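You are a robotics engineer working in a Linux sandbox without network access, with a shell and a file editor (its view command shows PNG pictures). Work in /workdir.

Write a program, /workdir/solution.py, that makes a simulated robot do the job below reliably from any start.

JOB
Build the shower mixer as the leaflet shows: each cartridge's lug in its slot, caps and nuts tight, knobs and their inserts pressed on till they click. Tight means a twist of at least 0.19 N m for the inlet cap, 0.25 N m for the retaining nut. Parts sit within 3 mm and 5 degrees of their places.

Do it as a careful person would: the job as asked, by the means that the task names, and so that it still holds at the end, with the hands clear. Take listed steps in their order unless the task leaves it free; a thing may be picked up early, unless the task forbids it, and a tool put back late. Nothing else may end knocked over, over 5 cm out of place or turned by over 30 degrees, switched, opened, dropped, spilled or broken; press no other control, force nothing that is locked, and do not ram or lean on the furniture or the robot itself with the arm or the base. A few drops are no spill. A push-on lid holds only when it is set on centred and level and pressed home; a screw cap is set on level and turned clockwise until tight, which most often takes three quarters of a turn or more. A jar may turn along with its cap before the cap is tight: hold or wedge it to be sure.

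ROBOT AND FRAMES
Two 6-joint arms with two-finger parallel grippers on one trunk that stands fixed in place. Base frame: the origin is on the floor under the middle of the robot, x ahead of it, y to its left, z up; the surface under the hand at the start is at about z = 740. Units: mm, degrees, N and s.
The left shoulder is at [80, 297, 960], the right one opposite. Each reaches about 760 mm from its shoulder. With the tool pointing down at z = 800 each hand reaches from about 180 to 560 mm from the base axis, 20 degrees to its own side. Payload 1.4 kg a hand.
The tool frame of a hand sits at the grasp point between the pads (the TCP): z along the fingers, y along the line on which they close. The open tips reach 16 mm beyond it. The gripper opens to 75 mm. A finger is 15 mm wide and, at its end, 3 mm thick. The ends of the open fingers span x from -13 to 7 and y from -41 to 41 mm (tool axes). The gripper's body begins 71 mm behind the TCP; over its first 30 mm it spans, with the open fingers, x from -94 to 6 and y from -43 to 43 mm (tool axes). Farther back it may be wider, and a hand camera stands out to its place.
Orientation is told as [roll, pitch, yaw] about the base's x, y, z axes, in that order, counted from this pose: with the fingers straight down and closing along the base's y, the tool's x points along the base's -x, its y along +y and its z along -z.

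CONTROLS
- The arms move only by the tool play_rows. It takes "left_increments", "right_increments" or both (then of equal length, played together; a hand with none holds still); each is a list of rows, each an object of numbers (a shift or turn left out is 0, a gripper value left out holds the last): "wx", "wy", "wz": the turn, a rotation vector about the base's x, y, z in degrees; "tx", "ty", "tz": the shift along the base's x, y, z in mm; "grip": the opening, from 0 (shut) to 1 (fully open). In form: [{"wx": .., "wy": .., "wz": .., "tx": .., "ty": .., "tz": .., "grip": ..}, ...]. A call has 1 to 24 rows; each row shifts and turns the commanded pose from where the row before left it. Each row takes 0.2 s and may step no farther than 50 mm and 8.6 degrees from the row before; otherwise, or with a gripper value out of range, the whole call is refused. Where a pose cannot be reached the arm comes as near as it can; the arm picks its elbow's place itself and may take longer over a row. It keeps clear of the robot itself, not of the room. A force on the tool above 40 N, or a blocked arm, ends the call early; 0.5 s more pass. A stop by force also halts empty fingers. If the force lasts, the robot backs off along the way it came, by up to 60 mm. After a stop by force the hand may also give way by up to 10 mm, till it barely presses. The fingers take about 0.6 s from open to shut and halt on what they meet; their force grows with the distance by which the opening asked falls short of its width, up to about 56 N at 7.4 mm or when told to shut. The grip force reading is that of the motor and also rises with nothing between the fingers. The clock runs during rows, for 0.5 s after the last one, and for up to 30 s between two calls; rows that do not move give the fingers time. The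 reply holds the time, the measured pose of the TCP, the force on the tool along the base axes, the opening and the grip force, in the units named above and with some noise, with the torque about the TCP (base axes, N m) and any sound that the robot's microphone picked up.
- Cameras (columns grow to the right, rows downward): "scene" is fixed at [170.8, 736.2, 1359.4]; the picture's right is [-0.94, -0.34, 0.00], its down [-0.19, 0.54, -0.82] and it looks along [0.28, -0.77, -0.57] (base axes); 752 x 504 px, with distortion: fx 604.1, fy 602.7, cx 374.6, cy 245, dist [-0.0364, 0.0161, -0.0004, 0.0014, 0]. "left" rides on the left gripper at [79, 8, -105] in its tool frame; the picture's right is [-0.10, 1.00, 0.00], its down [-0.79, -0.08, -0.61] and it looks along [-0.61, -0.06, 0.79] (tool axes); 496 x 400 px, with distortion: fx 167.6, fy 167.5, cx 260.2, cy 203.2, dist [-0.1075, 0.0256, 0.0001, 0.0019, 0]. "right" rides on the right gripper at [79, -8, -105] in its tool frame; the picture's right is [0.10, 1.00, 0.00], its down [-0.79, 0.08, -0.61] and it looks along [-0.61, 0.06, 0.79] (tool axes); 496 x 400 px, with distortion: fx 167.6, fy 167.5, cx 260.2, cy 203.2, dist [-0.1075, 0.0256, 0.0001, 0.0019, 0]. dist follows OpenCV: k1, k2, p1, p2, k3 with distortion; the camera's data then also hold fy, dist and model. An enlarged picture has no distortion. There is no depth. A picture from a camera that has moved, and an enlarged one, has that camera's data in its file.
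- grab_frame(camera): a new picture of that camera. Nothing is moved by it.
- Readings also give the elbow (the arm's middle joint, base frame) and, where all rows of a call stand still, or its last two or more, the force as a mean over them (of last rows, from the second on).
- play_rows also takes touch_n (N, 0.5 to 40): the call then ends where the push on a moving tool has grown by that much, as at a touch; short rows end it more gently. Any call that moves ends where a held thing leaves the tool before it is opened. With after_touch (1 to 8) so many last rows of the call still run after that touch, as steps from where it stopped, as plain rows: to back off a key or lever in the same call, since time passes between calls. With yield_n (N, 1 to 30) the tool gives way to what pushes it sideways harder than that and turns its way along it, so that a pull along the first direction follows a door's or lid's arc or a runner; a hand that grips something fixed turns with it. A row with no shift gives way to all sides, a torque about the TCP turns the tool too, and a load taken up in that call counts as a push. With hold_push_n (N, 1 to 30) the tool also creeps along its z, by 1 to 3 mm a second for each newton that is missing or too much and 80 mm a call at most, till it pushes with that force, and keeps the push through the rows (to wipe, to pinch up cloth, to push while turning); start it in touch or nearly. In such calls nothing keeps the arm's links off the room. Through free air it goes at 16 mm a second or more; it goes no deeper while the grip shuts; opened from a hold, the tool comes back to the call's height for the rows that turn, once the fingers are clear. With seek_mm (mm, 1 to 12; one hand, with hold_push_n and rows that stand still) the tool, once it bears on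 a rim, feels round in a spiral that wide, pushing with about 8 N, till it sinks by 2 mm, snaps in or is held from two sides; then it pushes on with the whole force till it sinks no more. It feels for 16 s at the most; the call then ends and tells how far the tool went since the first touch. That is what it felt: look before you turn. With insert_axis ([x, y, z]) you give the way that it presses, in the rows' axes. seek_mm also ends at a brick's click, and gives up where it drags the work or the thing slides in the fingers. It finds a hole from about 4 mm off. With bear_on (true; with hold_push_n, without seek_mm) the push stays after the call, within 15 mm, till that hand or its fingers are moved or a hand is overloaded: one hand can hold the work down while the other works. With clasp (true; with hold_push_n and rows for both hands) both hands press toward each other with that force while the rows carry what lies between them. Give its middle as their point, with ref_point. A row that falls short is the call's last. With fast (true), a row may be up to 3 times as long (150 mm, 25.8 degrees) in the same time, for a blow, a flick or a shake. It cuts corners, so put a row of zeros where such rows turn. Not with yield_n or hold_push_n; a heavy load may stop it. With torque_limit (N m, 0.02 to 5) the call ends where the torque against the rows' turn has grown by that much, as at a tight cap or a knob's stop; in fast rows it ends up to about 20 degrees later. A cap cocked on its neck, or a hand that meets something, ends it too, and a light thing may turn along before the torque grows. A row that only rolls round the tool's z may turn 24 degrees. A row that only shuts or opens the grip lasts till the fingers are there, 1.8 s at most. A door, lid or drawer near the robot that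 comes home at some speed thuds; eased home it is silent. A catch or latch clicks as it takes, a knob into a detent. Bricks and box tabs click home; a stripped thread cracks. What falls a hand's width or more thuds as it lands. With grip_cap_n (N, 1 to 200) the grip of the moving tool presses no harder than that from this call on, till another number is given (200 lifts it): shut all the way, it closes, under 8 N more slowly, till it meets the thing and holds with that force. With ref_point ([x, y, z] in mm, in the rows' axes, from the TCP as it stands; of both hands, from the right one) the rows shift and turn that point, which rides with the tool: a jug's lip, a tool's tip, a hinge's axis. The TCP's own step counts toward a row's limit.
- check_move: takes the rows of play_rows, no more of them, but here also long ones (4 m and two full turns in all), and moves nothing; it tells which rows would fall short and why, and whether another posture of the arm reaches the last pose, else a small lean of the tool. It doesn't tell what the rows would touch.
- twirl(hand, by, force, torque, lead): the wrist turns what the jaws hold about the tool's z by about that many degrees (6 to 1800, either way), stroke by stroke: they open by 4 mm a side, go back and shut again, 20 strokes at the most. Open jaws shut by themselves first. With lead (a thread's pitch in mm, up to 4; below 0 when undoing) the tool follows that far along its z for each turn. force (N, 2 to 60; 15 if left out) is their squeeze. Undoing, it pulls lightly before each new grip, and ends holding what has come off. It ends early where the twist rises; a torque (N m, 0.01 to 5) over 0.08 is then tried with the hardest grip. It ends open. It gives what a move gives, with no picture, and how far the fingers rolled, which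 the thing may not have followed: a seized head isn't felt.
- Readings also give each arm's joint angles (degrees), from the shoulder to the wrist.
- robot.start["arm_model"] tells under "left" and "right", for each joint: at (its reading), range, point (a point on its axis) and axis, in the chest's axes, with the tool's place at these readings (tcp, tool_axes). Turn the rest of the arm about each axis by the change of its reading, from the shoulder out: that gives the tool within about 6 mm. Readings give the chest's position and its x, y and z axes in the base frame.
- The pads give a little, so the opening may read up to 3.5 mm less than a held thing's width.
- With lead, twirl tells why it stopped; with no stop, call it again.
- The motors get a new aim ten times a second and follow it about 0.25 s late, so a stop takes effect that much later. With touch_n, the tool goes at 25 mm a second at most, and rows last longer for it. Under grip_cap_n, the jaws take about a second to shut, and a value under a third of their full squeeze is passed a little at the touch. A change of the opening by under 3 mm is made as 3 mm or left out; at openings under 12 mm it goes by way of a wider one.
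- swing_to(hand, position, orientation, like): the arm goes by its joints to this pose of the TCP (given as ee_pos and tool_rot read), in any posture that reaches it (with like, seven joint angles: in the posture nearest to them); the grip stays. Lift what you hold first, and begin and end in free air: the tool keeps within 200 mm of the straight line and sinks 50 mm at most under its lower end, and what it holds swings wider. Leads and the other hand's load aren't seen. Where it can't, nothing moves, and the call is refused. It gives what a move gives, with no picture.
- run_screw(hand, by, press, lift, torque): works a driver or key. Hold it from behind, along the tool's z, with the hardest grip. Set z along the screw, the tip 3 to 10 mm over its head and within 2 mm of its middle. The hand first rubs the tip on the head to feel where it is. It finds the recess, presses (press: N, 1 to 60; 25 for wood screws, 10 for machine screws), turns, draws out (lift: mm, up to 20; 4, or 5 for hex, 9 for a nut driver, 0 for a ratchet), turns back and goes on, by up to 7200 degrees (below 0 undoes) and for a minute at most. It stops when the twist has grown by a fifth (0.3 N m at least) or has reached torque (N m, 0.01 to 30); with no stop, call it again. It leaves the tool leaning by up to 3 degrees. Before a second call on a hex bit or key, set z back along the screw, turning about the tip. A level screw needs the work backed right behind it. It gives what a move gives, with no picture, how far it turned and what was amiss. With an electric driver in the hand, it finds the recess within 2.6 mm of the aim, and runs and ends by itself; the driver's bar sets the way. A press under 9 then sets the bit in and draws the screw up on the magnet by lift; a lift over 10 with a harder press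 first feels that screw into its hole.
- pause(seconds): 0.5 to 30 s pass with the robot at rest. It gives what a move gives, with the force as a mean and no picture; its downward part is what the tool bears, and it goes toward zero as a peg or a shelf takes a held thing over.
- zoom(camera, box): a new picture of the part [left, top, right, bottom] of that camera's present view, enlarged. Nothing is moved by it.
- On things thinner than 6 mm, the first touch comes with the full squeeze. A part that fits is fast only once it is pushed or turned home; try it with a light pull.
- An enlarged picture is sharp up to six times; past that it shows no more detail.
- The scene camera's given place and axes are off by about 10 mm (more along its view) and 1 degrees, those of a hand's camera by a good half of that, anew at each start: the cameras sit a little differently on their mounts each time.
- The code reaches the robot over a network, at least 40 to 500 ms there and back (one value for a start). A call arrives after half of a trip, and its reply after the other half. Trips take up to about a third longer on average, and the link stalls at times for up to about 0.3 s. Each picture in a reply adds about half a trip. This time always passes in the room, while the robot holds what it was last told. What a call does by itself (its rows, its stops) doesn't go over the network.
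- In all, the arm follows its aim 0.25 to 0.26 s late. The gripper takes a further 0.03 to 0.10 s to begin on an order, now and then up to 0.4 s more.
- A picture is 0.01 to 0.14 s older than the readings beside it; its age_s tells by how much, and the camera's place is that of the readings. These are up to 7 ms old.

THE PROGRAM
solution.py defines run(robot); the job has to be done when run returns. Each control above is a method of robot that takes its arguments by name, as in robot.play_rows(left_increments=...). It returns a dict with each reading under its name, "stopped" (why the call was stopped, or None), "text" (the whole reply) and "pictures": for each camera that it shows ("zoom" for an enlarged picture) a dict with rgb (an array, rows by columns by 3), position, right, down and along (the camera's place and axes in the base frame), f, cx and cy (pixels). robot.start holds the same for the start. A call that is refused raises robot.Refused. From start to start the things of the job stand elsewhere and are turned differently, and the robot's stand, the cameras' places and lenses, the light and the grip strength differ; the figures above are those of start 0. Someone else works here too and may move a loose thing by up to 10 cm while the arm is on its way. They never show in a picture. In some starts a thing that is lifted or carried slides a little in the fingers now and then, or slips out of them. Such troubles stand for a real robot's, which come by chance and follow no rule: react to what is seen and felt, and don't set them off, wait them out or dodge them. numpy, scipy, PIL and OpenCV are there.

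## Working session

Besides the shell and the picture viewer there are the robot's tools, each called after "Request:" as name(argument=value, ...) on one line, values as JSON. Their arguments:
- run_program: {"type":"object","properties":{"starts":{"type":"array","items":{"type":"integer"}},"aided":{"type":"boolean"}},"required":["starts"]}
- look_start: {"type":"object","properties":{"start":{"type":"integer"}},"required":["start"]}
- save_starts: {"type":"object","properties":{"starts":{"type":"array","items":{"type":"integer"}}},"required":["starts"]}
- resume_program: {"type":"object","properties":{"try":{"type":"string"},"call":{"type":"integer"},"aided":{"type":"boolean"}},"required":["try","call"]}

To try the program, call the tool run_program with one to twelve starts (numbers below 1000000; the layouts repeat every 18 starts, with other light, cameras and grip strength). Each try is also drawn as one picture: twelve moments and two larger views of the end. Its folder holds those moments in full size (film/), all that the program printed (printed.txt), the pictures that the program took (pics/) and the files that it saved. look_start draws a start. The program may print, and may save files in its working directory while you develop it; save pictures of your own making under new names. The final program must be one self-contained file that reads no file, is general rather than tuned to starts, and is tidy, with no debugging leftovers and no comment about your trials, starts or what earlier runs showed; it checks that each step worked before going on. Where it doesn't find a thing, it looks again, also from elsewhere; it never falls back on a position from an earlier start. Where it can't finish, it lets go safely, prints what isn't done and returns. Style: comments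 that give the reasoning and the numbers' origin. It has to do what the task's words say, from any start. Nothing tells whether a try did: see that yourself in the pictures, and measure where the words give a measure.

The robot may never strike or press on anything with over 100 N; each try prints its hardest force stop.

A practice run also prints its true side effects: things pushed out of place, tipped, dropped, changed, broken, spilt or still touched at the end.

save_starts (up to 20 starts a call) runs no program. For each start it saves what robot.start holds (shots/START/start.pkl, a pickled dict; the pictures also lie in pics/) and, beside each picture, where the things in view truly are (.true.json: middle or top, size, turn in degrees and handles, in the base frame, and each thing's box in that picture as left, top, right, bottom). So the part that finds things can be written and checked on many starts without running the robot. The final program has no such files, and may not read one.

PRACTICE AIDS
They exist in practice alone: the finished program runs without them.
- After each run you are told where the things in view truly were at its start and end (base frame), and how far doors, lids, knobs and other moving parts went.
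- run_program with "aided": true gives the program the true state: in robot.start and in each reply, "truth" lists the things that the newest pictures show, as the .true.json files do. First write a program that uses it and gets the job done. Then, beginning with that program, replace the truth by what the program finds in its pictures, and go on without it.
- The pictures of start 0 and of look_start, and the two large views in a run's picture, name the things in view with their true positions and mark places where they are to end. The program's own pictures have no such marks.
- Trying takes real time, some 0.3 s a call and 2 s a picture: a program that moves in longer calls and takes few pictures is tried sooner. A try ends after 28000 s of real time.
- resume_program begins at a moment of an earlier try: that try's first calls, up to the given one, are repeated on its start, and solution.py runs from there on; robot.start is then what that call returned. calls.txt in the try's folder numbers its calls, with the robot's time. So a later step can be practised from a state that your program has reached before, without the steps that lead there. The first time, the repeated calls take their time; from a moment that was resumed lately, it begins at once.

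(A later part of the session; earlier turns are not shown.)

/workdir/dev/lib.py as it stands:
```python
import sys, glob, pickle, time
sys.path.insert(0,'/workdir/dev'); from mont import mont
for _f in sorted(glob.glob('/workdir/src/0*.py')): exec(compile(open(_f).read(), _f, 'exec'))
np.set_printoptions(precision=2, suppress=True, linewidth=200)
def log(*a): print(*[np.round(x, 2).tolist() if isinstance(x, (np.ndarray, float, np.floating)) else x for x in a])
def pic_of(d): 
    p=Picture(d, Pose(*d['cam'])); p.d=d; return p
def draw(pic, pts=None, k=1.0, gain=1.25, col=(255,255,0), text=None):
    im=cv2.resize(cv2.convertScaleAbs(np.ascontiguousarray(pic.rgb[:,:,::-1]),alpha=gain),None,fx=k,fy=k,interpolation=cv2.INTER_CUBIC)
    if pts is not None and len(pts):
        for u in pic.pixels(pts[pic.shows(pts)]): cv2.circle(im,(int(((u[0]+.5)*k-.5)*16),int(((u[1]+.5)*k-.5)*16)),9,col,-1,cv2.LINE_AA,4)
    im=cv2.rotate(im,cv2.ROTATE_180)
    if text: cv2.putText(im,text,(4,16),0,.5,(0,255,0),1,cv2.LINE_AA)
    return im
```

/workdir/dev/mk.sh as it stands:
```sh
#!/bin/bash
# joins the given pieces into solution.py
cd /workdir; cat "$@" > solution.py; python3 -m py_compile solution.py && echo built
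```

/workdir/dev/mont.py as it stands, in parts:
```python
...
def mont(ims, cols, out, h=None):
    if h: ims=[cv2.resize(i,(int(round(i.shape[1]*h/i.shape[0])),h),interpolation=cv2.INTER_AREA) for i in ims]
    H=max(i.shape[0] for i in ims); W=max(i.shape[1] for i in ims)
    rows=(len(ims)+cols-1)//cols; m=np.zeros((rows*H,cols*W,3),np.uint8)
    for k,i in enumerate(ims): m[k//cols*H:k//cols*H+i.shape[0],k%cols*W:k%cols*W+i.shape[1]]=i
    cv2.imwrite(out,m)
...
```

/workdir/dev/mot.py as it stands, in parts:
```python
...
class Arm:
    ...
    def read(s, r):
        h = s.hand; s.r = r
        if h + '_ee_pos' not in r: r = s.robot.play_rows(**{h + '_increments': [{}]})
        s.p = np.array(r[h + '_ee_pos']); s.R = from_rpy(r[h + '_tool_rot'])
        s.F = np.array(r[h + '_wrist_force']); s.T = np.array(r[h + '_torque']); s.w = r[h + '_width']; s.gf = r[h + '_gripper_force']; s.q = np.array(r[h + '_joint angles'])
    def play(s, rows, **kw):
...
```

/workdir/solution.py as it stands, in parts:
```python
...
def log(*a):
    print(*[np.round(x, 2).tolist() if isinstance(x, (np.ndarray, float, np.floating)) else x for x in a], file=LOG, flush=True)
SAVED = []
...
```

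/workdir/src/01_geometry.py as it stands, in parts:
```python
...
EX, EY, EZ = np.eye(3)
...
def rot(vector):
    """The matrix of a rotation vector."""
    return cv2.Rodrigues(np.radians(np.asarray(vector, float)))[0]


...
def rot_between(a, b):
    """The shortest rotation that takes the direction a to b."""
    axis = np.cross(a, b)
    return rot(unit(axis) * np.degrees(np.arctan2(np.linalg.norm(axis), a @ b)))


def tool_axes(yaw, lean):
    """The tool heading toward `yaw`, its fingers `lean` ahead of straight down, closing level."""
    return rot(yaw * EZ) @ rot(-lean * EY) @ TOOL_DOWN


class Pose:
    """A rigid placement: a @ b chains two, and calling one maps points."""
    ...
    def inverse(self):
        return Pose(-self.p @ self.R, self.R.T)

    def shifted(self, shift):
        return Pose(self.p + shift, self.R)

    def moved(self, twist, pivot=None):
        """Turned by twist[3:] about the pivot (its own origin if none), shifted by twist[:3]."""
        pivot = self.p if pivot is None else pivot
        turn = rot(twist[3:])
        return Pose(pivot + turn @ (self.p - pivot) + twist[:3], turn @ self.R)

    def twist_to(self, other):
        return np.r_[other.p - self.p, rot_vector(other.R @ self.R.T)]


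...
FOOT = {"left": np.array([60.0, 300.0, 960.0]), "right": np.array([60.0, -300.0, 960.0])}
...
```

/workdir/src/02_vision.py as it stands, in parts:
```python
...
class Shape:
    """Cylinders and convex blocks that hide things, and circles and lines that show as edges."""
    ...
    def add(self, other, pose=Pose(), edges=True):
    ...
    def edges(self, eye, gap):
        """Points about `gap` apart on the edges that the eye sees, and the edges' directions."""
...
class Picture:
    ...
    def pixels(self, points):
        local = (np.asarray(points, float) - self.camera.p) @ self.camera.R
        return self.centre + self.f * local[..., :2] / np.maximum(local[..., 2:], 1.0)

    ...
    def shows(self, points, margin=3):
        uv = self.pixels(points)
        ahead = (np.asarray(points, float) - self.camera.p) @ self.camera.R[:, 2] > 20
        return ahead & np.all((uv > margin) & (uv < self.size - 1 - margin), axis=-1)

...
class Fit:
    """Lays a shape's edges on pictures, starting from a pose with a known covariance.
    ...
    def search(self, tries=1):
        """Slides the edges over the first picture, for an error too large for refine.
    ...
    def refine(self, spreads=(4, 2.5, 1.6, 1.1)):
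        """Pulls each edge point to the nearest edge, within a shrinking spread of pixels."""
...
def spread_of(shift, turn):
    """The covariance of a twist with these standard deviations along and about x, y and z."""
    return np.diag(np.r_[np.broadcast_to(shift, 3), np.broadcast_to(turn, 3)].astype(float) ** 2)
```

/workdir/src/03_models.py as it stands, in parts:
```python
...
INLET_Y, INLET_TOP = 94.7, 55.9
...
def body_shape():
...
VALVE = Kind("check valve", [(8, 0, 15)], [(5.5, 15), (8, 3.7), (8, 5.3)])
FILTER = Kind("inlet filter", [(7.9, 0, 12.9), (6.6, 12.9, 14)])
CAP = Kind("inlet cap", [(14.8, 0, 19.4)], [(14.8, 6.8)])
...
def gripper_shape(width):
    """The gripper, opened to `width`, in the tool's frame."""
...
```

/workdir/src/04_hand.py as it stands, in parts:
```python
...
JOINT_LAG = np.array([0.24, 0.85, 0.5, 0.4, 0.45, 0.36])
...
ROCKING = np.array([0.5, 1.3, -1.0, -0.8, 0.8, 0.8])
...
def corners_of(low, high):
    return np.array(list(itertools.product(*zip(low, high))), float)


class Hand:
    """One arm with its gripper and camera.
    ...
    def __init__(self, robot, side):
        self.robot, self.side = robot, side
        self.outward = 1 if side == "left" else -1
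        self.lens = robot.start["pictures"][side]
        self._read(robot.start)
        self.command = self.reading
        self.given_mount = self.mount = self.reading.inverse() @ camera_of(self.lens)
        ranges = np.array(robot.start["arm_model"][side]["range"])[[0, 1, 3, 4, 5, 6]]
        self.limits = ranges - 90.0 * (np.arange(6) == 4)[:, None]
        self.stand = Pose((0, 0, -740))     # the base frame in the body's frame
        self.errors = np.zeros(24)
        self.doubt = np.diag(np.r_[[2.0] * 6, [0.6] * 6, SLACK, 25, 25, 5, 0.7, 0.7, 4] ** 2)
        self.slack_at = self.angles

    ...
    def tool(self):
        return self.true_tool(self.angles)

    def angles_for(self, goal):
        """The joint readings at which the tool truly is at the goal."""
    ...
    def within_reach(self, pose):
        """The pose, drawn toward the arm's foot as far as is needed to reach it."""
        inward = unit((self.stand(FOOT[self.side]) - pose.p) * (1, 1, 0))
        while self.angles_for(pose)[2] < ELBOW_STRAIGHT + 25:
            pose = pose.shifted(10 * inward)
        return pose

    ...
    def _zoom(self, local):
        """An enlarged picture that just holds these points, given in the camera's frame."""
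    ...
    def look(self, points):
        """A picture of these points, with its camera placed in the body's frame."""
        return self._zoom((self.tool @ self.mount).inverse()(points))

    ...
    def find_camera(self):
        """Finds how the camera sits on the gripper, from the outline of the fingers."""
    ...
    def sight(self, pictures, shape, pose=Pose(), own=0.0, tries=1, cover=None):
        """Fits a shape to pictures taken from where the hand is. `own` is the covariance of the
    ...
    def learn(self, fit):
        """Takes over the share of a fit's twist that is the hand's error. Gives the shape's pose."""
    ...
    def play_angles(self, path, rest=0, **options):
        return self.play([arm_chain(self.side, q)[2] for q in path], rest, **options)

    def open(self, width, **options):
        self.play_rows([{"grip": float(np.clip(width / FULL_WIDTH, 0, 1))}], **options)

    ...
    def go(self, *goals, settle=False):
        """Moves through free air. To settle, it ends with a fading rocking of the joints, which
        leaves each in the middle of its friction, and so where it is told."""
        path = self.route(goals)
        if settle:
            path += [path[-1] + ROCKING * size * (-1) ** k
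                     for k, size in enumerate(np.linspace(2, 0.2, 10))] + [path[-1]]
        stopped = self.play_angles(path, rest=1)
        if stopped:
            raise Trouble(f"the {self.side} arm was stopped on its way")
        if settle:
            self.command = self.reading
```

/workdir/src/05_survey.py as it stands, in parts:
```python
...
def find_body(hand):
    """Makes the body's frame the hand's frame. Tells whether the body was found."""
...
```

View /workdir/tmp/a.png

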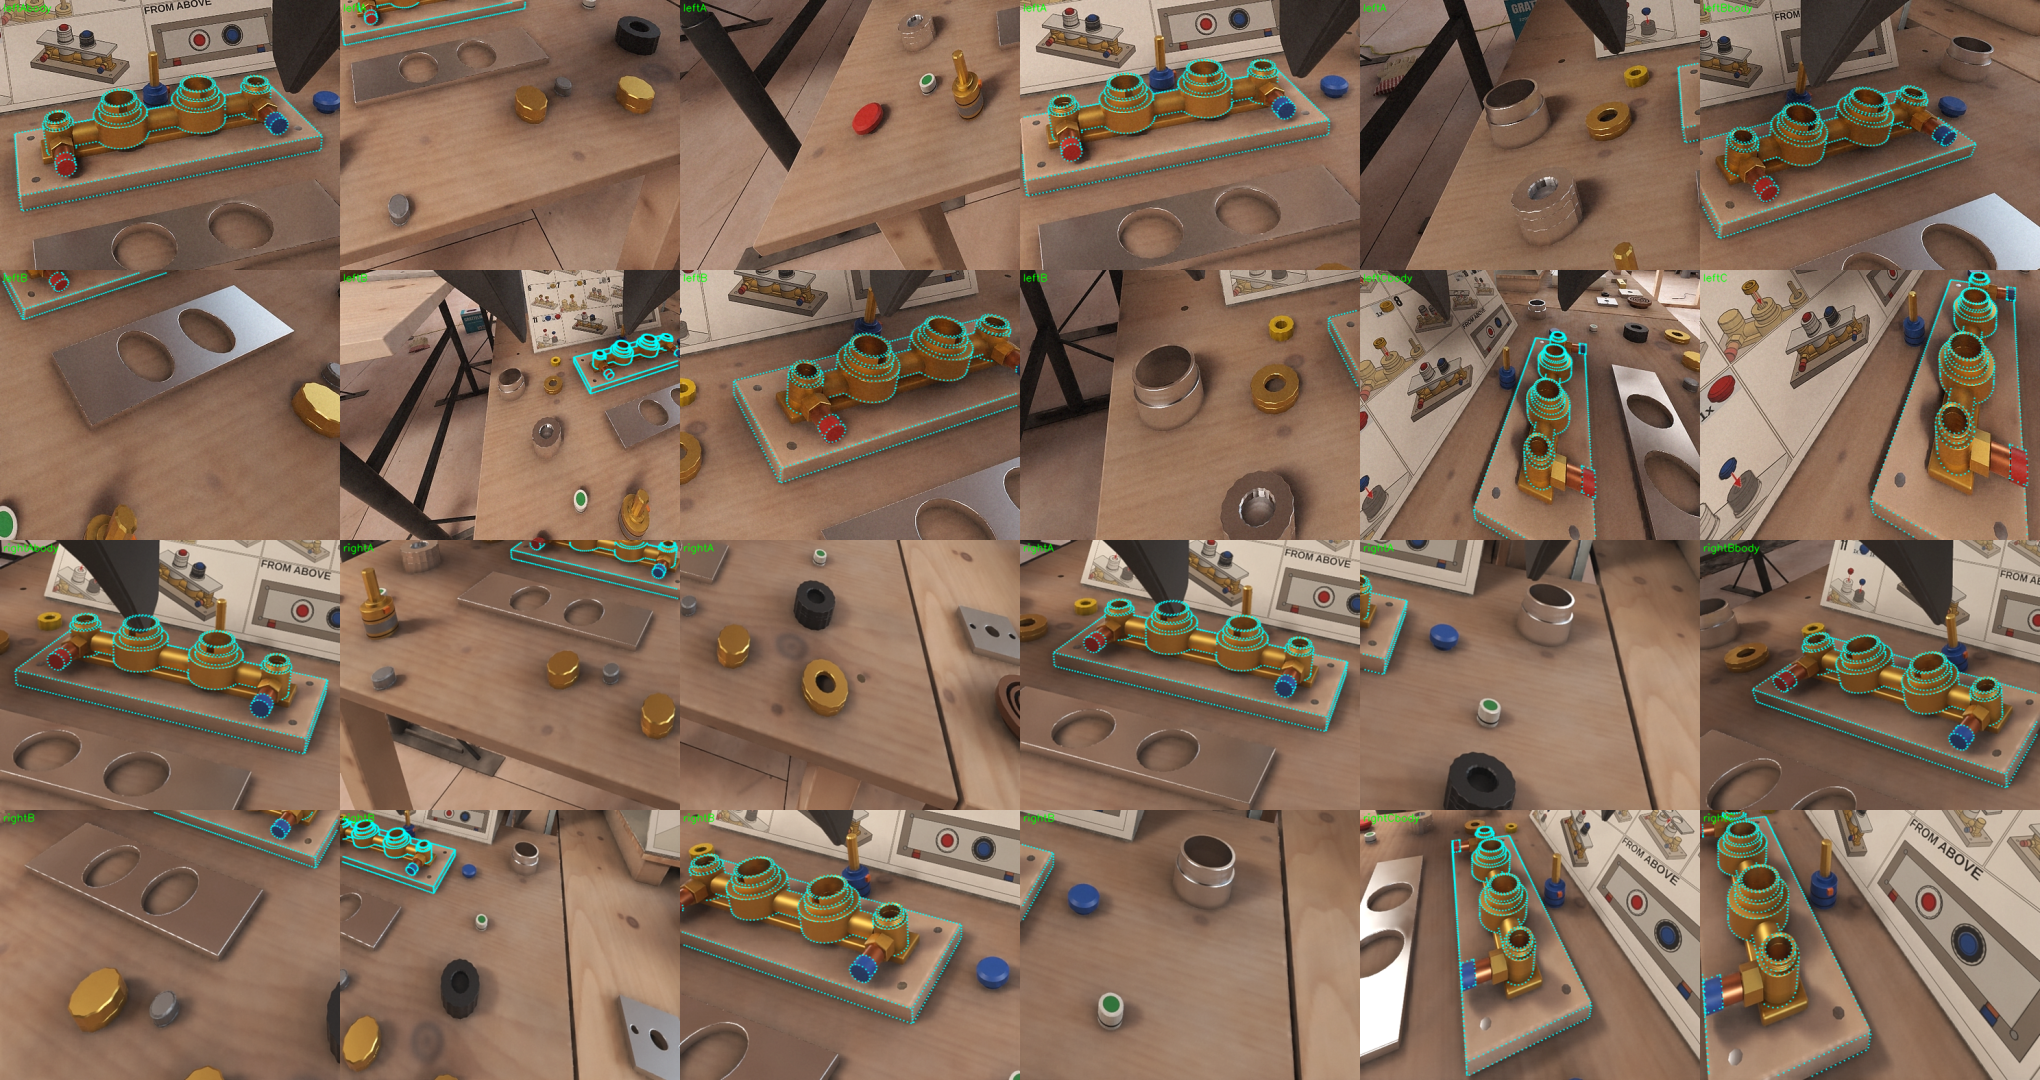

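```bash
cd /workdir && cat > dev/m1.py <<'E'
def run(robot):
    rng = np.random.default_rng(0)
    for side in ('left', 'right'):
        h = Hand(robot, side); o = h.outward
        for base in (Pose((540, o * 130, 170), tool_axes(-o * 20, 30)), Pose((380, o * 200, 150), tool_axes(-o * 40, 25))):
            h.go(base, settle=True)
            for name, lead, dith, n in (('plain', 0, 0, 5), ('lead', 1, 0, 5), ('lead slow', 1, 0, 12), ('dith.7', 0, .7, 12), ('dith1', 0, 1., 12), ('dith1.4', 0, 1.4, 12), ('l.5 d.7', .5, .7, 12)):
                E, S = [], []
                for rep in range(5):
                    top = base.shifted(rng.uniform(-3, 3, 3)); h.go(top, settle=True); S.append(h.tool.p - top.p)
                    top = h.tool; q0 = h.angles
                    qs = [h.angles_for(top.shifted(-EZ * 12 * k / n)) for k in range(1, n + 1)]
                    s = np.clip((qs[-1] - q0) / .1, -1, 1)
                    h.play_angles([q + lead * s * JOINT_LAG + dith * ROCKING * (-1) ** k for k, q in enumerate(qs)] + [qs[-1] + lead * s * JOINT_LAG], rest=0)
                    E.append((h.tool.p - top.p + 12 * EZ) @ rot(q0[0] * EZ))
                log(side, name, 'mean', np.mean(E, 0), 'sd', np.std(E, 0), ' settle rms', np.sqrt(np.mean(np.square(S), 0)))
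        h.go(Pose((290, o * 380, 270), tool_axes(0, 20)))
E
dev/mk.sh src/0[1-5]*.py dev/dbg.py dev/m1.py
```

```text
built
```

Request:
run_program(starts=[1], aided=true)

```text
start 1: the program ran to its end; ended at 882 s after 287 calls; force stops 0; side effects: none; picture: runs/015_start1/film.png
truly, at the start (base frame, mm): check valve middle [587.0, -49.0, 748.0], turned -37.0 degrees; inlet filter middle [295.0, 68.0, 747.0], turned -144.0 degrees; check valve middle [505.0, 279.0, 748.0], turned -19.0 degrees; inlet filter middle [358.0, 154.0, 747.0], turned 105.0 degrees; thermostatic cartridge middle [617.0, 290.0, 780.0], turned 101.0 degrees; trim sleeve middle [322.0, 253.0, 761.0], turned -141.0 degrees; diverter cartridge middle [349.0, -132.0, 774.0], turned 76.0 degrees; trim sleeve middle [418.0, -178.0, 761.0], turned -86.0 degrees; temperature stop ring middle [316.0, 4.0, 745.0], turned -165.0 degrees; face plate middle [417.0, 5.0, 744.0], turned -90.0 degrees; inlet cap middle [368.0, -267.0, 750.0], turned -32.0 degrees; inlet cap middle [326.0, -67.0, 750.0], turned 88.0 degrees; retaining nut middle [592.0, 228.0, 746.0], turned 86.0 degrees; temperature knob middle [446.0, 242.0, 756.0], turned 83.0 degrees; knob insert middle [357.0, 114.0, 748.0], turned 2.0 degrees; retaining nut middle [440.0, -240.0, 746.0], turned 85.0 degrees
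truly, at the end (base frame, mm): check valve middle [587.0, -49.0, 748.0], turned -37.0 degrees; inlet filter middle [295.0, 68.0, 747.0], turned -144.0 degrees; check valve middle [505.0, 279.0, 748.0], turned -19.0 degrees; inlet filter middle [358.0, 154.0, 747.0], turned 105.0 degrees; thermostatic cartridge middle [617.0, 290.0, 780.0], turned 101.0 degrees; trim sleeve middle [322.0, 253.0, 761.0], turned -141.0 degrees; diverter cartridge middle [349.0, -132.0, 774.0], turned 76.0 degrees; trim sleeve middle [418.0, -178.0, 761.0], turned -86.0 degrees; temperature stop ring middle [316.0, 4.0, 745.0], turned -165.0 degrees; face plate middle [417.0, 5.0, 744.0], turned -90.0 degrees; inlet cap middle [368.0, -267.0, 750.0], turned -32.0 degrees; inlet cap middle [326.0, -67.0, 750.0], turned 88.0 degrees; retaining nut middle [592.0, 228.0, 746.0], turned 86.0 degrees; temperature knob middle [446.0, 242.0, 756.0], turned 83.0 degrees; knob insert middle [357.0, 114.0, 748.0], turned 2.0 degrees; retaining nut middle [440.0, -240.0, 746.0], turned 85.0 degrees
```

```bash
cd /workdir && cat runs/015*/log.txt
```

```text
left plain mean [1.14, -0.04, 5.98] sd [1.23, 0.66, 1.93]  settle rms [1.35, 0.94, 3.23]
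left lead mean [0.14, -0.46, 1.2] sd [1.13, 0.68, 1.16]  settle rms [1.7, 1.14, 1.24]
left lead slow mean [0.34, -0.35, 1.08] sd [1.52, 0.31, 1.24]  settle rms [1.7, 0.87, 0.58]
left dith.7 mean [-0.85, -0.6, 3.88] sd [1.34, 0.64, 1.93]  settle rms [1.08, 0.71, 1.57]
left dith1 mean [1.25, 0.29, 4.36] sd [1.03, 0.75, 1.3]  settle rms [1.0, 1.06, 1.16]
left dith1.4 mean [-1.23, -0.54, 1.54] sd [0.61, 0.97, 0.92]  settle rms [0.98, 0.79, 1.8]
left l.5 d.7 mean [-0.54, -0.1, -0.58] sd [1.79, 0.59, 1.75]  settle rms [1.96, 0.48, 1.75]
left plain mean [2.32, -0.0, 5.42] sd [0.64, 0.2, 1.64]  settle rms [1.13, 0.77, 2.31]
left lead mean [-0.03, -0.65, -0.82] sd [0.91, 0.5, 1.67]  settle rms [1.34, 1.21, 2.16]
left lead slow mean [-0.22, -0.28, -0.9] sd [2.28, 0.39, 1.08]  settle rms [2.92, 0.73, 0.9]
left dith.7 mean [0.57, -0.42, 2.14] sd [0.91, 0.4, 0.83]  settle rms [2.24, 0.99, 1.55]
left dith1 mean [0.69, -0.25, 2.14] sd [1.34, 0.58, 0.68]  settle rms [1.4, 0.91, 1.68]
left dith1.4 mean [-0.84, -0.15, 0.66] sd [1.84, 1.09, 1.22]  settle rms [1.86, 1.08, 0.79]
left l.5 d.7 mean [-0.32, -0.14, -0.3] sd [1.57, 0.92, 1.49]  settle rms [1.39, 1.01, 1.15]
right plain mean [0.58, 0.03, 4.78] sd [1.22, 0.61, 2.69]  settle rms [1.57, 0.83, 1.29]
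right lead mean [0.82, -0.21, 1.46] sd [1.76, 0.09, 1.14]  settle rms [1.36, 0.84, 2.9]
right lead slow mean [-0.51, 0.35, 0.9] sd [0.9, 0.61, 1.32]  settle rms [1.79, 1.0, 1.87]
right dith.7 mean [-0.14, 0.03, 3.96] sd [1.03, 1.25, 1.29]  settle rms [1.53, 0.62, 1.75]
right dith1 mean [-0.56, 0.39, 1.98] sd [0.91, 0.6, 2.0]  settle rms [0.58, 1.3, 2.15]
right dith1.4 mean [-1.06, -1.15, 2.62] sd [1.54, 1.61, 1.82]  settle rms [2.01, 0.88, 1.59]
right l.5 d.7 mean [-0.27, 0.81, -0.34] sd [1.72, 1.41, 1.58]  settle rms [1.84, 1.2, 1.56]
right plain mean [2.88, 0.22, 6.02] sd [1.49, 1.09, 1.14]  settle rms [0.87, 1.77, 1.38]
right lead mean [-0.47, 0.56, -0.92] sd [0.61, 0.27, 1.24]  settle rms [1.44, 0.74, 1.27]
right lead slow mean [0.86, 0.74, -1.38] sd [1.37, 0.34, 0.65]  settle rms [0.67, 1.1, 0.92]
right dith.7 mean [0.19, 0.3, 2.62] sd [0.84, 0.68, 0.86]  settle rms [1.24, 0.99, 1.42]
right dith1 mean [0.31, 0.48, 1.84] sd [0.89, 0.47, 2.5]  settle rms [1.2, 0.55, 1.85]
right dith1.4 mean [-0.29, -0.54, 0.34] sd [1.68, 0.84, 0.87]  settle rms [2.1, 0.95, 1.6]
right l.5 d.7 mean [0.1, 0.53, -1.58] sd [0.9, 0.99, 1.23]  settle rms [0.99, 1.19, 1.16]
```

```bash
cd /workdir && python3 - <<'E'
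s=open('/workdir/src/04_hand.py').read()
s=s.replace('''        if settle:
            self.command = self.reading
''','''        if settle:
            # The command is not told, but now lies about a millimetre from the reading.
            self.command = self.command.moved(
                self.command.twist_to(self.reading) * (0.4 if self.in_step else 1))
            self.in_step = True

    def slide(self, goal, step=4.0, **options):
        """Moves straight, each joint's command running ahead by its lag. Gives why it stopped."""
        here, start = self.tool, self.angles
        twist = here.twist_to(goal)
        count = int(max(np.linalg.norm(twist[:3]) / step, np.linalg.norm(twist[3:]) / 7)) + 1
        path = np.array([self.angles_for(here.moved(twist * k / count)) for k in range(1, count + 1)])
        ways = np.diff(np.vstack([start, path]), axis=0) * count
        return self.play_angles(path + JOINT_LAG * np.clip(ways / 0.2, -1, 1), **options)
''')
s=s.replace('''        self.command = self.reading
        self.given_mount''','''        self.command, self.in_step = self.reading, False
        self.given_mount''')
s=s.replace('''                self.command = self.reading
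                return''','''                self.command, self.in_step = self.reading, False
                return''')
open('/workdir/src/04_hand.py','w').write(s)
E
cat > dev/x.py <<'E'
# ---- experiment helpers
BODY = body_shape()
class Spy:
    def __init__(s, robot): s.robot, s.start, s.truth, s.n = robot, robot.start, {}, 0; s.note(robot.start)
    def note(s, r):
        if r.get('truth'): s.last = r['truth']
    def zoom(s, **k):
        r = s.robot.zoom(**k); s.note(r); return r
    def play_rows(s, **k): return s.robot.play_rows(**k)
def snap(pic, shapes, name):
    im = cv2.resize(cv2.convertScaleAbs(np.ascontiguousarray(pic.rgb[:, :, ::-1]), alpha=1.3), None, fx=1.0, fy=1.0)
    for sh, pose in shapes:
        pts = pose(sh.edges(pose.inverse()(pic.camera.p), 1.5)[0])
        for u in pic.pixels(pts[pic.shows(pts)]): cv2.circle(im, (int(u[0] * 16), int(u[1] * 16)), 8, (255, 255, 0), -1, cv2.LINE_AA, 4)
    im = cv2.rotate(im, cv2.ROTATE_180); cv2.putText(im, name, (4, 18), 0, .6, (0, 255, 0), 1, cv2.LINE_AA)
    SAVED.append(name); cv2.imwrite('s%03d.png' % len(SAVED), im)
def truth_near(R, name, p):
    c = [t for t in R.last if t['name'] == name]
    return min(c, key=lambda t: np.linalg.norm(np.array(t['centre'][:2]) - p[:2])) if c else None
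def to_body(h, p): return (h.stand @ Pose(p)).moved(h.errors[18:], np.zeros(3)).p
def to_base(h, p):
    S = h.stand.moved(h.errors[18:], np.zeros(3)); return S.inverse()(p)
def fix(h, at=(0, 0, 40), size=(50, 140, 30), cover=None, name=None):
    at = np.array(at, float); pic = h.look(corners_of(at - size, at + size)); fit = h.sight([pic], BODY, cover=cover); h.learn(fit)
    log(' fix', fit.support, fit.count, fit.twist)
    if name: snap(pic, [(BODY, Pose())], name)
    return pic
def setup(R, sides=('left', 'right')):
    hands = {s: Hand(R, s) for s in ('left', 'right')}
    for h in hands.values(): h.go(Pose((290, h.outward * 380, 270), tool_axes(0, 20)))
    for s in sides:
        h = hands[s]; o = h.outward
        h.go(Pose((255, o * 120, 265), tool_axes(-o * 8, 32))); h.find_camera(); h.open(75); find_body(h)
        h.go(h.within_reach(Pose((-150, o * 230, 230), tool_axes(-o * 15, 25)))); fix(h)
        h.go(h.within_reach(Pose((10, o * 110, 190), tool_axes(-o * 65, 35)))); fix(h)
        park(h)
    return hands
def park(h): h.go(h.tool.shifted(EZ * max(0, 170 - h.tool.p[2])), Pose(h.stand((290, h.outward * 380, 1010)), tool_axes(0, 20)))
def grasp_pose(foot, height, yaw, lean):
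    R = tool_axes(yaw, lean); back = np.clip(1.7 / np.tan(np.radians(max(lean, 1))), 3, 7)
    return Pose(foot + height * EZ - back * rot(yaw * EZ)[:, 0] - R @ (7, 0, 16), R)
def heading(h, p):
    d = p - h.stand(FOOT[h.side]); return np.degrees(np.arctan2(d[1], d[0]))
def over(h, goal, z=170, **k):
    t = h.tool; h.go(t.shifted(EZ * max(0, z - t.p[2])), h.within_reach(goal.shifted(EZ * max(0, z - goal.p[2]))), goal, **k)
def pick(h, kind, base_xy, height, lean, yaw=None, force=30):
    foot = to_body(h, (*base_xy, 740)) * (1, 1, 0); yaw = heading(h, foot) if yaw is None else yaw
    h.open(min(75, 2 * kind.radius + 22))
    over(h, grasp_pose(foot, max(kind.height, height) + 18, yaw, lean))
    pose = Pose(foot)
    for own in (10, 3):
        r = kind.radius + 2.5 * own
        pic = h.look(corners_of(pose.p - (r, r, 0), pose.p + (r, r, kind.height)))
        fit = h.sight([pic], kind.shape, pose, spread_of((own, own, .1), .1), tries=3 if own > 5 else 1); pose = h.learn(fit)
        log(' see', kind.name, fit.support, fit.twist, pose.p); pose = Pose(pose.p * (1, 1, 0))
        if own > 5: h.go(grasp_pose(pose.p, height + 10, yaw, lean), settle=True)
    snap(pic, [(kind.shape, pose)], 'see ' + kind.name)
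    goal = grasp_pose(pose.p, height, yaw, lean); h.slide(goal); log(' down', goal.twist_to(h.tool))
    h.play_rows([{'grip': 0.0}], grip_cap_n=force); log(' shut', h.width, h.reply[h.side + '_gripper_force'])
    held = h.tool.inverse() @ pose; held.p[1] = 0
    h.slide(h.tool.shifted(40 * EZ), step=8)
    return in_hand(h, kind, held, 'held')
def in_hand(h, kind, held, name=None):
    r = kind.radius + 5
    pic = h._zoom(h.mount.inverse()(held(corners_of((-r, -r, -4), (r, r, kind.height + 4))))); pic.camera = h.mount
    fit = Fit([pic], kind.shape, held, spread_of((1.5, .4, 1.5), (.7, 1.5, .7)), held(kind.height / 2 * EZ), gripper_shape(h.width + 1)).search().refine()
    log(' in hand', fit.support, fit.twist, h.width)
    if name: snap(pic, [(kind.shape, fit.pose), (gripper_shape(h.width), Pose())], name)
    return fit.pose
def aim(h, held, foot, yaw, lean):
    R = tool_axes(yaw, lean); R = rot_between(R @ held.R[:, 2], EZ) @ R
    return Pose(foot - R @ held.p, R)
def hover(h, kind, held, rim, lean, yaw=None, gap=7, off=(0, 0, 0)):
    rim = np.array(rim, float); yaw = heading(h, rim) if yaw is None else yaw
    over(h, aim(h, held, rim + 25 * EZ, yaw, lean))
    cover = lambda: Shape().add(kind.shape, h.tool @ held, edges=False)
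    fix(h, rim - (10, np.sign(rim[1]) * 25, 20), (30, 70, 25), cover())
    for k in range(3):
        goal = aim(h, held, rim + gap * EZ + off, yaw, lean); h.go(goal, settle=True)
        fix(h, rim - (10, np.sign(rim[1]) * 15, 10), (25, 50, 25), cover(), 'hover' if k == 0 else None)
        e = (h.tool @ held).p - rim - off; log(' hover', e)
        if np.hypot(*e[:2]) < 1.2: break
    return lambda z: aim(h, held, rim * (1, 1, 0) + z * EZ + off, yaw, lean)
def status(h, held, rim, tag):
    p = h.tool @ held; log(tag, 'foot', p.p - np.array(rim) * (1, 1, 0), 'tilt', np.degrees(p.R[:2, 2]), 'F', h.force, 'T', h.torque, 'w', h.width, '|', ' '.join(l for l in h.reply['text'].split('\n') if not l.startswith(('left', 'right', 'chest', 'time'))))
def peek(R, h, kind, rim, name):
    rim = np.array(rim, float); pic = h.look(corners_of(rim - (25, 30, 25), rim + (25, 30, 45))); snap(pic, [], name)
    log(' truth', name, truth_near(R, kind.name.replace('red ', '').replace('blue ', ''), to_base(h, rim)))
E
cat > dev/m2.py <<'E'
def run(robot):
    R = Spy(robot); H = setup(R, ('left',)); h = H['left']; rim = (0, INLET_Y, INLET_TOP)
    for kind, xy, height in ((VALVE, (393, 251), 8), (FILTER, (314, 142), 7.5)):
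        held = pick(h, kind, xy, height, 25)
        at = hover(h, kind, held, rim, 25)
        h.slide(at(INLET_TOP - 4), step=2); status(h, held, rim, 'slid'); peek(R, h, kind, rim, 'slid')
        if (h.tool @ held).p[2] > INLET_TOP - 2:
            h.play_rows([{}] * 3, hold_push_n=6, seek_mm=4, insert_axis=[0, 0, -1]); h.in_step = False; status(h, held, rim, 'seek'); peek(R, h, kind, rim, 'seek')
        h.open(28); h.slide(h.tool.shifted(25 * EZ), step=6); peek(R, h, kind, rim, 'released')
    held = pick(h, CAP, (370, -6), 7, 28, force=200)
    at = hover(h, CAP, held, rim, 28, yaw=20)
    h.slide(at(INLET_TOP - 4), step=2); status(h, held, rim, 'slid'); peek(R, h, CAP, rim, 'slid')
    h.play_rows([{}] * 5, hold_push_n=8, insert_axis=[0, 0, -1]); status(h, held, rim, 'push'); peek(R, h, CAP, rim, 'push')
E
dev/mk.sh src/0[1-5]*.py dev/dbg.py dev/x.py dev/m2.py
```

```text
built
```

Request:
run_program(starts=[0], aided=true)

```text
start 0: the program ran to its end; ended at 101 s after 73 calls; force stops 0; side effects: shower cap1 is still touched; picture: runs/016_start0/film.png
truly, at the start (base frame, mm): check valve middle [393.0, 251.0, 748.0], turned -77.0 degrees; inlet filter middle [314.0, 142.0, 747.0], turned 10.0 degrees; check valve middle [501.0, -183.0, 748.0], turned 107.0 degrees; inlet filter middle [382.0, -52.0, 747.0], turned -11.0 degrees; thermostatic cartridge middle [360.0, 203.0, 780.0], turned -5.0 degrees; trim sleeve middle [585.0, 321.0, 761.0], turned -146.0 degrees; diverter cartridge middle [639.0, 24.0, 774.0], turned 0.0 degrees; trim sleeve middle [640.0, -227.0, 761.0], turned -32.0 degrees; temperature stop ring middle [632.0, 219.0, 745.0], turned 90.0 degrees; face plate middle [450.0, 52.0, 744.0],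 turned 90.0 degrees; inlet cap middle [353.0, -111.0, 750.0], turned -145.0 degrees; inlet cap middle [370.0, -6.0, 750.0], turned -165.0 degrees; retaining nut middle [566.0, 241.0, 746.0], turned -91.0 degrees; temperature knob middle [469.0, 274.0, 756.0], turned 125.0 degrees; knob insert middle [370.0, 306.0, 748.0], turned 172.0 degrees; retaining nut middle [344.0, -197.0, 746.0], turned 71.0 degrees
truly, at the end (base frame, mm): check valve middle [570.0, 134.0, 774.0], turned -83.0 degrees; inlet filter middle [570.0, 134.0, 791.0], turned 32.0 degrees; check valve middle [501.0, -183.0, 748.0], turned 107.0 degrees; inlet filter middle [382.0, -52.0, 747.0], turned -11.0 degrees; thermostatic cartridge middle [360.0, 203.0, 780.0], turned -5.0 degrees; trim sleeve middle [585.0, 321.0, 761.0], turned -146.0 degrees; diverter cartridge middle [639.0, 24.0, 774.0], turned 0.0 degrees; trim sleeve middle [640.0, -227.0, 761.0], turned -32.0 degrees; temperature stop ring middle [632.0, 219.0, 745.0], turned 90.0 degrees; face plate middle [450.0, 52.0, 744.0], turned 90.0 degrees; inlet cap middle [353.0, -111.0, 750.0], turned -145.0 degrees; inlet cap middle [570.0, 134.0, 804.0], turned -94.0 degrees; retaining nut middle [566.0, 241.0, 746.0], turned -91.0 degrees; temperature knob middle [469.0, 274.0, 756.0], turned 125.0 degrees; knob insert middle [370.0, 306.0, 748.0], turned 172.0 degrees; retaining nut middle [344.0, -197.0, 746.0], turned 71.0 degrees
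```

```bash
cd /workdir && d=$(ls -d runs/* | tail -1); cat $d/log.txt; python3 - <<E
import glob,cv2,sys
sys.path.insert(0,'dev'); from mont import mont
mont([cv2.imread(f) for f in sorted(glob.glob('$d/s*.png'))],6,'tmp/a.png',270)
E
```

```text
2.049999952316284 [582.31, 9.35, 0.0] 0.71
 fix 0.68 1230 [1.84, 28.37, -32.62, 1.6, 1.32, -0.02]
 fix 0.71 767 [-5.24, -3.78, -1.47, -0.05, 0.57, -0.48]
 see check valve 0.75 [-2.06, 2.82, 3.39, 0.05, -1.0, -0.03] [-189.94, 220.9, 0.06]
 see check valve 0.66 [-0.53, 0.78, 1.11, 0.1, 0.43, 0.05] [-187.23, 221.05, 0.12]
 down [-0.7, -0.51, -0.01, 0.0, 0.09, -0.08]
 shut 15.0 26.2
 in hand 0.61 [0.48, -0.18, 0.24, -0.5, 1.38, 0.24] 15.0
 fix 0.67 1126 [-4.15, -1.64, 1.48, -0.26, -0.47, 0.04]
 fix 0.63 1198 [-1.27, 1.44, 1.0, -0.08, -0.16, -0.03]
 hover [-0.18, -2.09, 5.49]
 fix 0.64 1217 [0.71, 1.6, 0.0, 0.01, -0.16, 0.13]
 hover [-1.7, -1.25, 7.01]
 fix 0.65 1167 [-0.56, -1.04, 0.17, -0.05, -0.08, -0.14]
 hover [1.34, -0.07, 7.53]
slid foot [0.32, -0.39, 52.54] tilt [-0.09, 0.16] F [0.7, -0.8, 0.2] T [0.0, 0.02, -0.01] w 15.0 | 
 truth slid {'name': 'check valve', 'centre': [570.0, 134.0, 800.0], 'size': [16.0, 16.0, 15.0], 'yaw': -82.0, 'tilt': 1, 'foot_top_z': [792.0, 807.0]}
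 truth released {'name': 'check valve', 'centre': [570.0, 134.0, 774.0], 'size': [16.0, 16.0, 15.0], 'yaw': -83.0, 'tilt': 0, 'foot_top_z': [766.0, 781.0]}
 see inlet filter 0.63 [-4.64, 3.64, -1.4, 0.53, 0.07, 0.02] [-262.06, 103.61, -0.05]
 see inlet filter 0.57 [0.62, 0.13, -2.04, 0.27, 0.44, 0.05] [-259.63, 102.42, -0.13]
 down [1.22, -0.06, -0.67, -0.19, 0.01, -0.03]
 shut 14.3 27.4
 in hand 0.57 [-0.94, -0.52, 2.47, 0.29, -1.16, -0.12] 14.3
 fix 0.68 1170 [-1.12, 1.78, -0.82, 0.06, 0.27, 0.26]
 fix 0.64 1151 [-0.9, -0.97, 0.98, -0.04, -0.1, -0.22]
 hover [-0.74, 0.24, 4.11]
slid foot [1.16, 0.82, 52.82] tilt [-0.01, 0.06] F [-2.1, 0.9, 1.1] T [0.01, 0.0, 0.05] w 14.3 | 
 truth slid {'name': 'inlet filter', 'centre': [568.0, 135.0, 802.0], 'size': [16.0, 16.0, 14.0], 'yaw': 29.0, 'tilt': 5, 'foot_top_z': [794.0, 810.0]}
 truth released {'name': 'inlet filter', 'centre': [570.0, 134.0, 791.0], 'size': [16.0, 16.0, 14.0], 'yaw': 32.0, 'tilt': 5, 'foot_top_z': [784.0, 799.0]}
 see inlet cap 0.65 [1.16, 1.03, -3.54, -0.14, 0.59, -0.02] [-205.66, -48.82, -0.07]
 see inlet cap 0.62 [-0.98, 1.1, 0.87, -0.28, -0.23, -0.03] [-207.36, -46.9, 0.02]
 down [-0.11, 1.63, -0.69, 0.09, 0.26, -0.07]
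 shut 28.7 56.0
 in hand 0.61 [-0.53, -0.34, 2.09, 0.72, -0.93, -0.37] 28.7
 fix 0.7 952 [0.56, 2.78, -0.38, 0.14, 0.01, 0.47]
 fix 0.68 873 [0.01, -0.09, 1.31, 0.03, -0.17, 0.04]
 hover [-0.43, 0.73, 3.72]
slid foot [0.13, -0.57, 55.84] tilt [0.13, -0.12] F [1.2, 0.3, -0.1] T [0.02, 0.05, 0.0] w 28.7 | 
 truth slid {'name': 'inlet cap', 'centre': [570.0, 134.0, 805.0], 'size': [30.0, 30.0, 20.0], 'yaw': -94.0, 'tilt': 3, 'foot_top_z': [794.0, 816.0]}
push foot [-0.29, 0.02, 53.53] tilt [0.17, 0.07] F [-0.9, 0.8, 6.1] T [-0.22, -0.03, 0.01] w 28.7 | 
 truth push {'name': 'inlet cap', 'centre': [570.0, 134.0, 804.0], 'size': [30.0, 30.0, 20.0], 'yaw': -94.0, 'tilt': 0, 'foot_top_z': [794.0, 814.0]}
```

View /workdir/tmp/a.png

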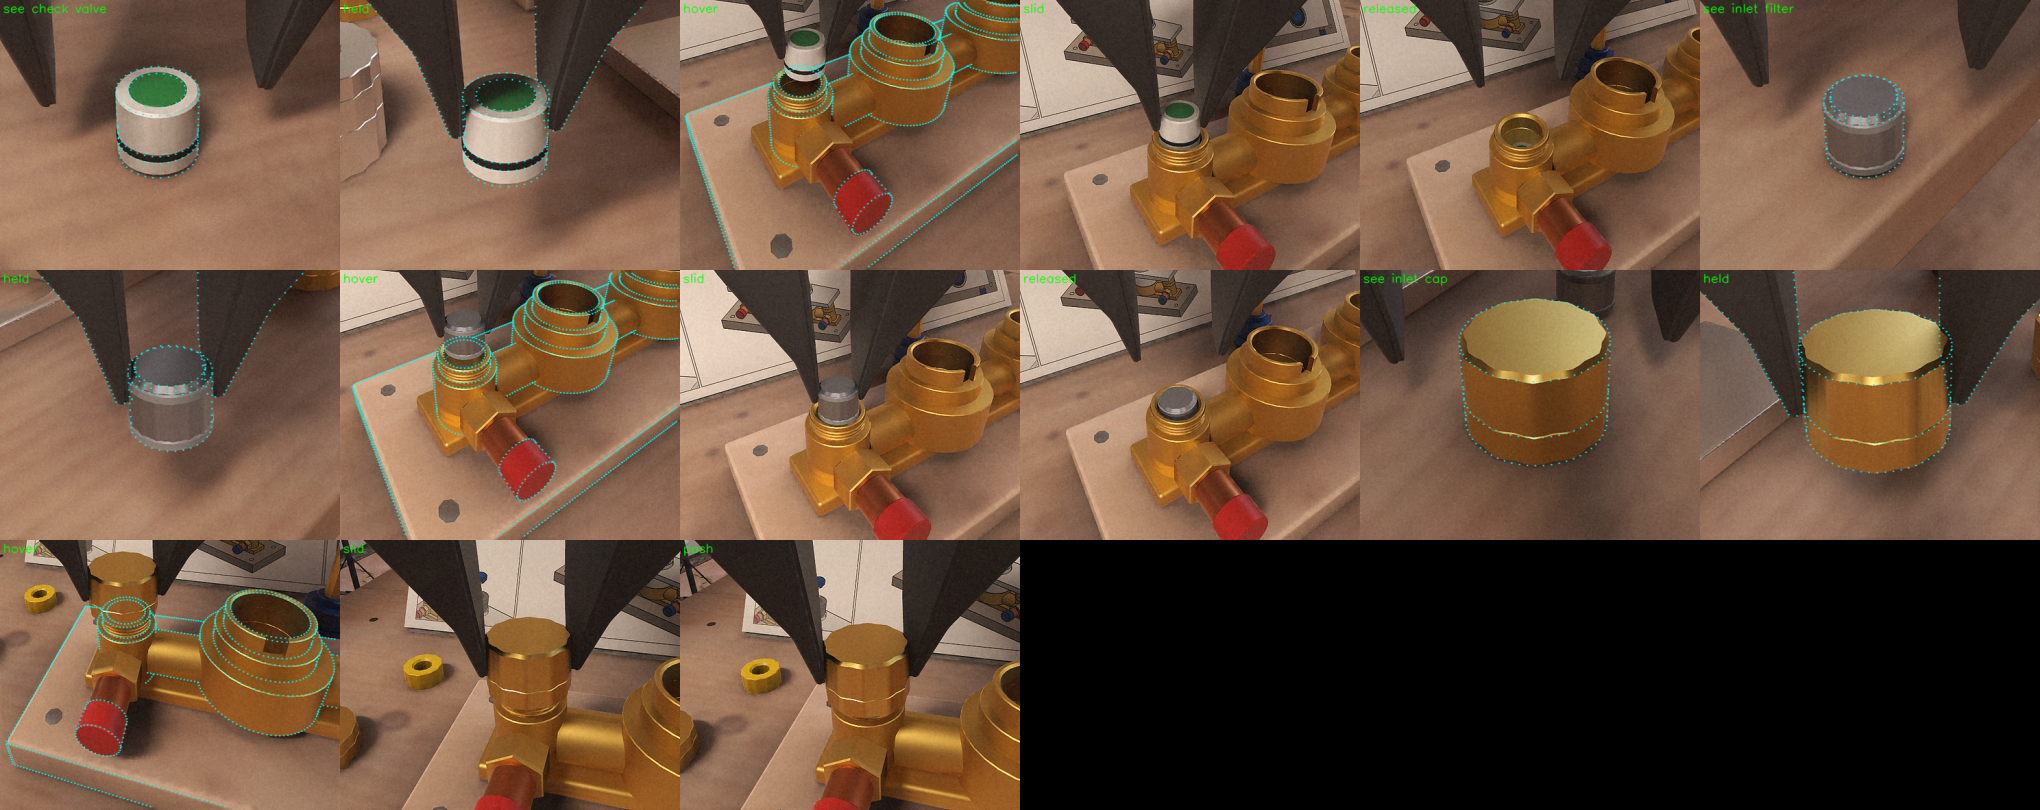

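```bash
cd /workdir && tail -5 runs/016_start0/calls.txt
python3 - <<'E'
s=open('/workdir/dev/x.py').read()
s=s.replace('''        r = s.robot.zoom(**k); s.note(r); return r
    def play_rows(s, **k): return s.robot.play_rows(**k)
''','''        s.n += 1; r = s.robot.zoom(**k); s.note(r); return r
    def play_rows(s, **k): s.n += 1; return s.robot.play_rows(**k)
    def pause(s, **k): s.n += 1; return s.robot.pause(**k)
def checkpoint(R, H, name, **extra):
    pickle.dump(dict(n=R.n, hands={s: {k: (('pose', v.p, v.R) if isinstance(v, Pose) else v) for k, v in h.__dict__.items() if k != 'robot'} for s, h in H.items()},
                     extra={k: (('pose', v.p, v.R) if isinstance(v, Pose) else v) for k, v in extra.items()}), open('ck_' + name + '.pkl', 'wb')); log('CHECKPOINT', name, R.n)
def restore(R, path):
    d = pickle.load(open(path, 'rb')); R.n = d['n']; H = {}
    un = lambda v: Pose(v[1], v[2]) if isinstance(v, tuple) and len(v) == 3 and isinstance(v[0], str) and v[0] == 'pose' else v
    for s, st in d['hands'].items():
        h = Hand.__new__(Hand); h.__dict__.update({k: un(v) for k, v in st.items()}); h.robot = R; H[s] = h
    return H, {k: un(v) for k, v in d['extra'].items()}
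''')
open('/workdir/dev/x.py','w').write(s)
E
cat > dev/show.sh <<'E'
#!/bin/bash
# prints the last run's log and makes a montage of its snapshots
cd /workdir; d=$(ls -d runs/* | tail -1); echo $d; grep -v -e "^ fix" $d/log.txt | cut -c1-${W:-330} | tail -${N:-100}
python3 - <<P
import glob,cv2,sys
sys.path.insert(0,'dev'); from mont import mont
f=sorted(glob.glob('$d/s[0-9]*.png'))[-${M:-18}:]
if f: mont([cv2.imread(x) for x in f],6,'tmp/a.png',260)
P
E
chmod +x dev/show.sh
cat >> dev/x.py <<'E'
def turn_rows(h, axis_point, total, step=6., pitch=0.):
    """rows that turn the commanded pose about the true vertical through axis_point"""
    t0 = h.tool; n = int(abs(total) / step) + 1; q0 = h.angles
    path = np.array([h.angles_for(t0.moved(np.r_[0, 0, pitch * total * k / n / 360, 0, 0, total * k / n], np.array(axis_point, float))) for k in range(1, n + 1)])
    ways = np.diff(np.vstack([q0, path]), axis=0)
    return path + JOINT_LAG * np.clip(ways / .1, -1, 1)
E
cat > dev/m2.py <<'E'
def run(robot):
    R = Spy(robot); H = setup(R); h = H['left']; rim = (0, INLET_Y, INLET_TOP); checkpoint(R, H, 'setup')
    for kind, xy, height in ((VALVE, (393, 251), 8), (FILTER, (314, 142), 7.5)):
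        held = pick(h, kind, xy, height, 25, force=15)
        at = hover(h, kind, held, rim, 25)
        h.slide(at(INLET_TOP - 5), step=2); status(h, held, rim, 'slid'); peek(R, h, kind, rim, 'slid')
        if (h.tool @ held).p[2] > INLET_TOP - 2:
            h.play_rows([{}] * 3, hold_push_n=6, seek_mm=4, insert_axis=[0, 0, -1]); h.in_step = False; status(h, held, rim, 'seek'); peek(R, h, kind, rim, 'seek')
        h.open(28); h.slide(h.tool.shifted(25 * EZ), step=6); peek(R, h, kind, rim, 'released')
    checkpoint(R, H, 'filter')
    held = pick(h, CAP, (370, -6), 7, 30, force=200)
    at = hover(h, CAP, held, rim, 30, yaw=25, gap=11)
    h.slide(at(INLET_TOP - 4), step=2); status(h, held, rim, 'slid'); peek(R, h, CAP, rim, 'slid')
    h.play_rows([{}] * 5, hold_push_n=8, insert_axis=[0, 0, -1]); status(h, held, rim, 'push'); peek(R, h, CAP, rim, 'push')
    h.command = h.reading
    checkpoint(R, H, 'cap', held=held)
    for stroke in range(5):
        for k in range(3):
            stop = h.play_angles(turn_rows(h, rim, -30, 5, 3.), rest=2, torque_limit=0.3); status(h, held, rim, 'turn'); 
            if stop: break
        peek(R, h, CAP, rim, 'turned')
        if stop: break
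        h.open(50); z = (h.tool @ held).p[2]
        h.go(aim(h, held, np.array([0, INLET_Y, z + 1]), 25, 30), settle=True); h.play_rows([{'grip': 0.}]); log('regrip', h.width)
E
dev/mk.sh src/0[1-5]*.py dev/dbg.py dev/x.py dev/m2.py
```

```text
69 97.2 s zoom
70 98.9 s play_rows
71 99.0 s zoom
72 100.8 s play_rows
73 100.9 s zoom
built
```

Request:
run_program(starts=[0], aided=true)

```text
start 0: the program ran to its end; ended at 144 s after 101 calls; force stops 0; side effects: none; picture: runs/017_start0/film.png
truly, at the start (base frame, mm): check valve middle [393.0, 251.0, 748.0], turned -77.0 degrees; inlet filter middle [314.0, 142.0, 747.0], turned 10.0 degrees; check valve middle [501.0, -183.0, 748.0], turned 107.0 degrees; inlet filter middle [382.0, -52.0, 747.0], turned -11.0 degrees; thermostatic cartridge middle [360.0, 203.0, 780.0], turned -5.0 degrees; trim sleeve middle [585.0, 321.0, 761.0], turned -146.0 degrees; diverter cartridge middle [639.0, 24.0, 774.0], turned 0.0 degrees; trim sleeve middle [640.0, -227.0, 761.0], turned -32.0 degrees; temperature stop ring middle [632.0, 219.0, 745.0], turned 90.0 degrees; face plate middle [450.0, 52.0, 744.0], turned 90.0 degrees; inlet cap middle [353.0, -111.0, 750.0], turned -145.0 degrees; inlet cap middle [370.0, -6.0, 750.0], turned -165.0 degrees; retaining nut middle [566.0, 241.0, 746.0], turned -91.0 degrees; temperature knob middle [469.0, 274.0, 756.0], turned 125.0 degrees; knob insert middle [370.0, 306.0, 748.0], turned 172.0 degrees; retaining nut middle [344.0, -197.0, 746.0], turned 71.0 degrees
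truly, at the end (base frame, mm): check valve middle [393.0, 251.0, 748.0], turned -77.0 degrees; inlet filter middle [314.0, 142.0, 747.0], turned 10.0 degrees; check valve middle [501.0, -183.0, 748.0], turned 107.0 degrees; inlet filter middle [382.0, -52.0, 747.0], turned -11.0 degrees; thermostatic cartridge middle [360.0, 203.0, 780.0], turned -5.0 degrees; trim sleeve middle [585.0, 321.0, 761.0], turned -146.0 degrees; diverter cartridge middle [639.0, 24.0, 774.0], turned 0.0 degrees; trim sleeve middle [640.0, -227.0, 761.0], turned -32.0 degrees; temperature stop ring middle [632.0, 219.0, 745.0], turned 90.0 degrees; face plate middle [450.0, 52.0, 744.0], turned 90.0 degrees; inlet cap middle [353.0, -111.0, 750.0], turned -145.0 degrees; inlet cap middle [374.0, -5.0, 750.0], turned -170.0 degrees; retaining nut middle [566.0, 241.0, 746.0], turned -91.0 degrees; temperature knob middle [469.0, 274.0, 756.0], turned 125.0 degrees; knob insert middle [370.0, 306.0, 748.0], turned 172.0 degrees; retaining nut middle [344.0, -197.0, 746.0], turned 71.0 degrees
```

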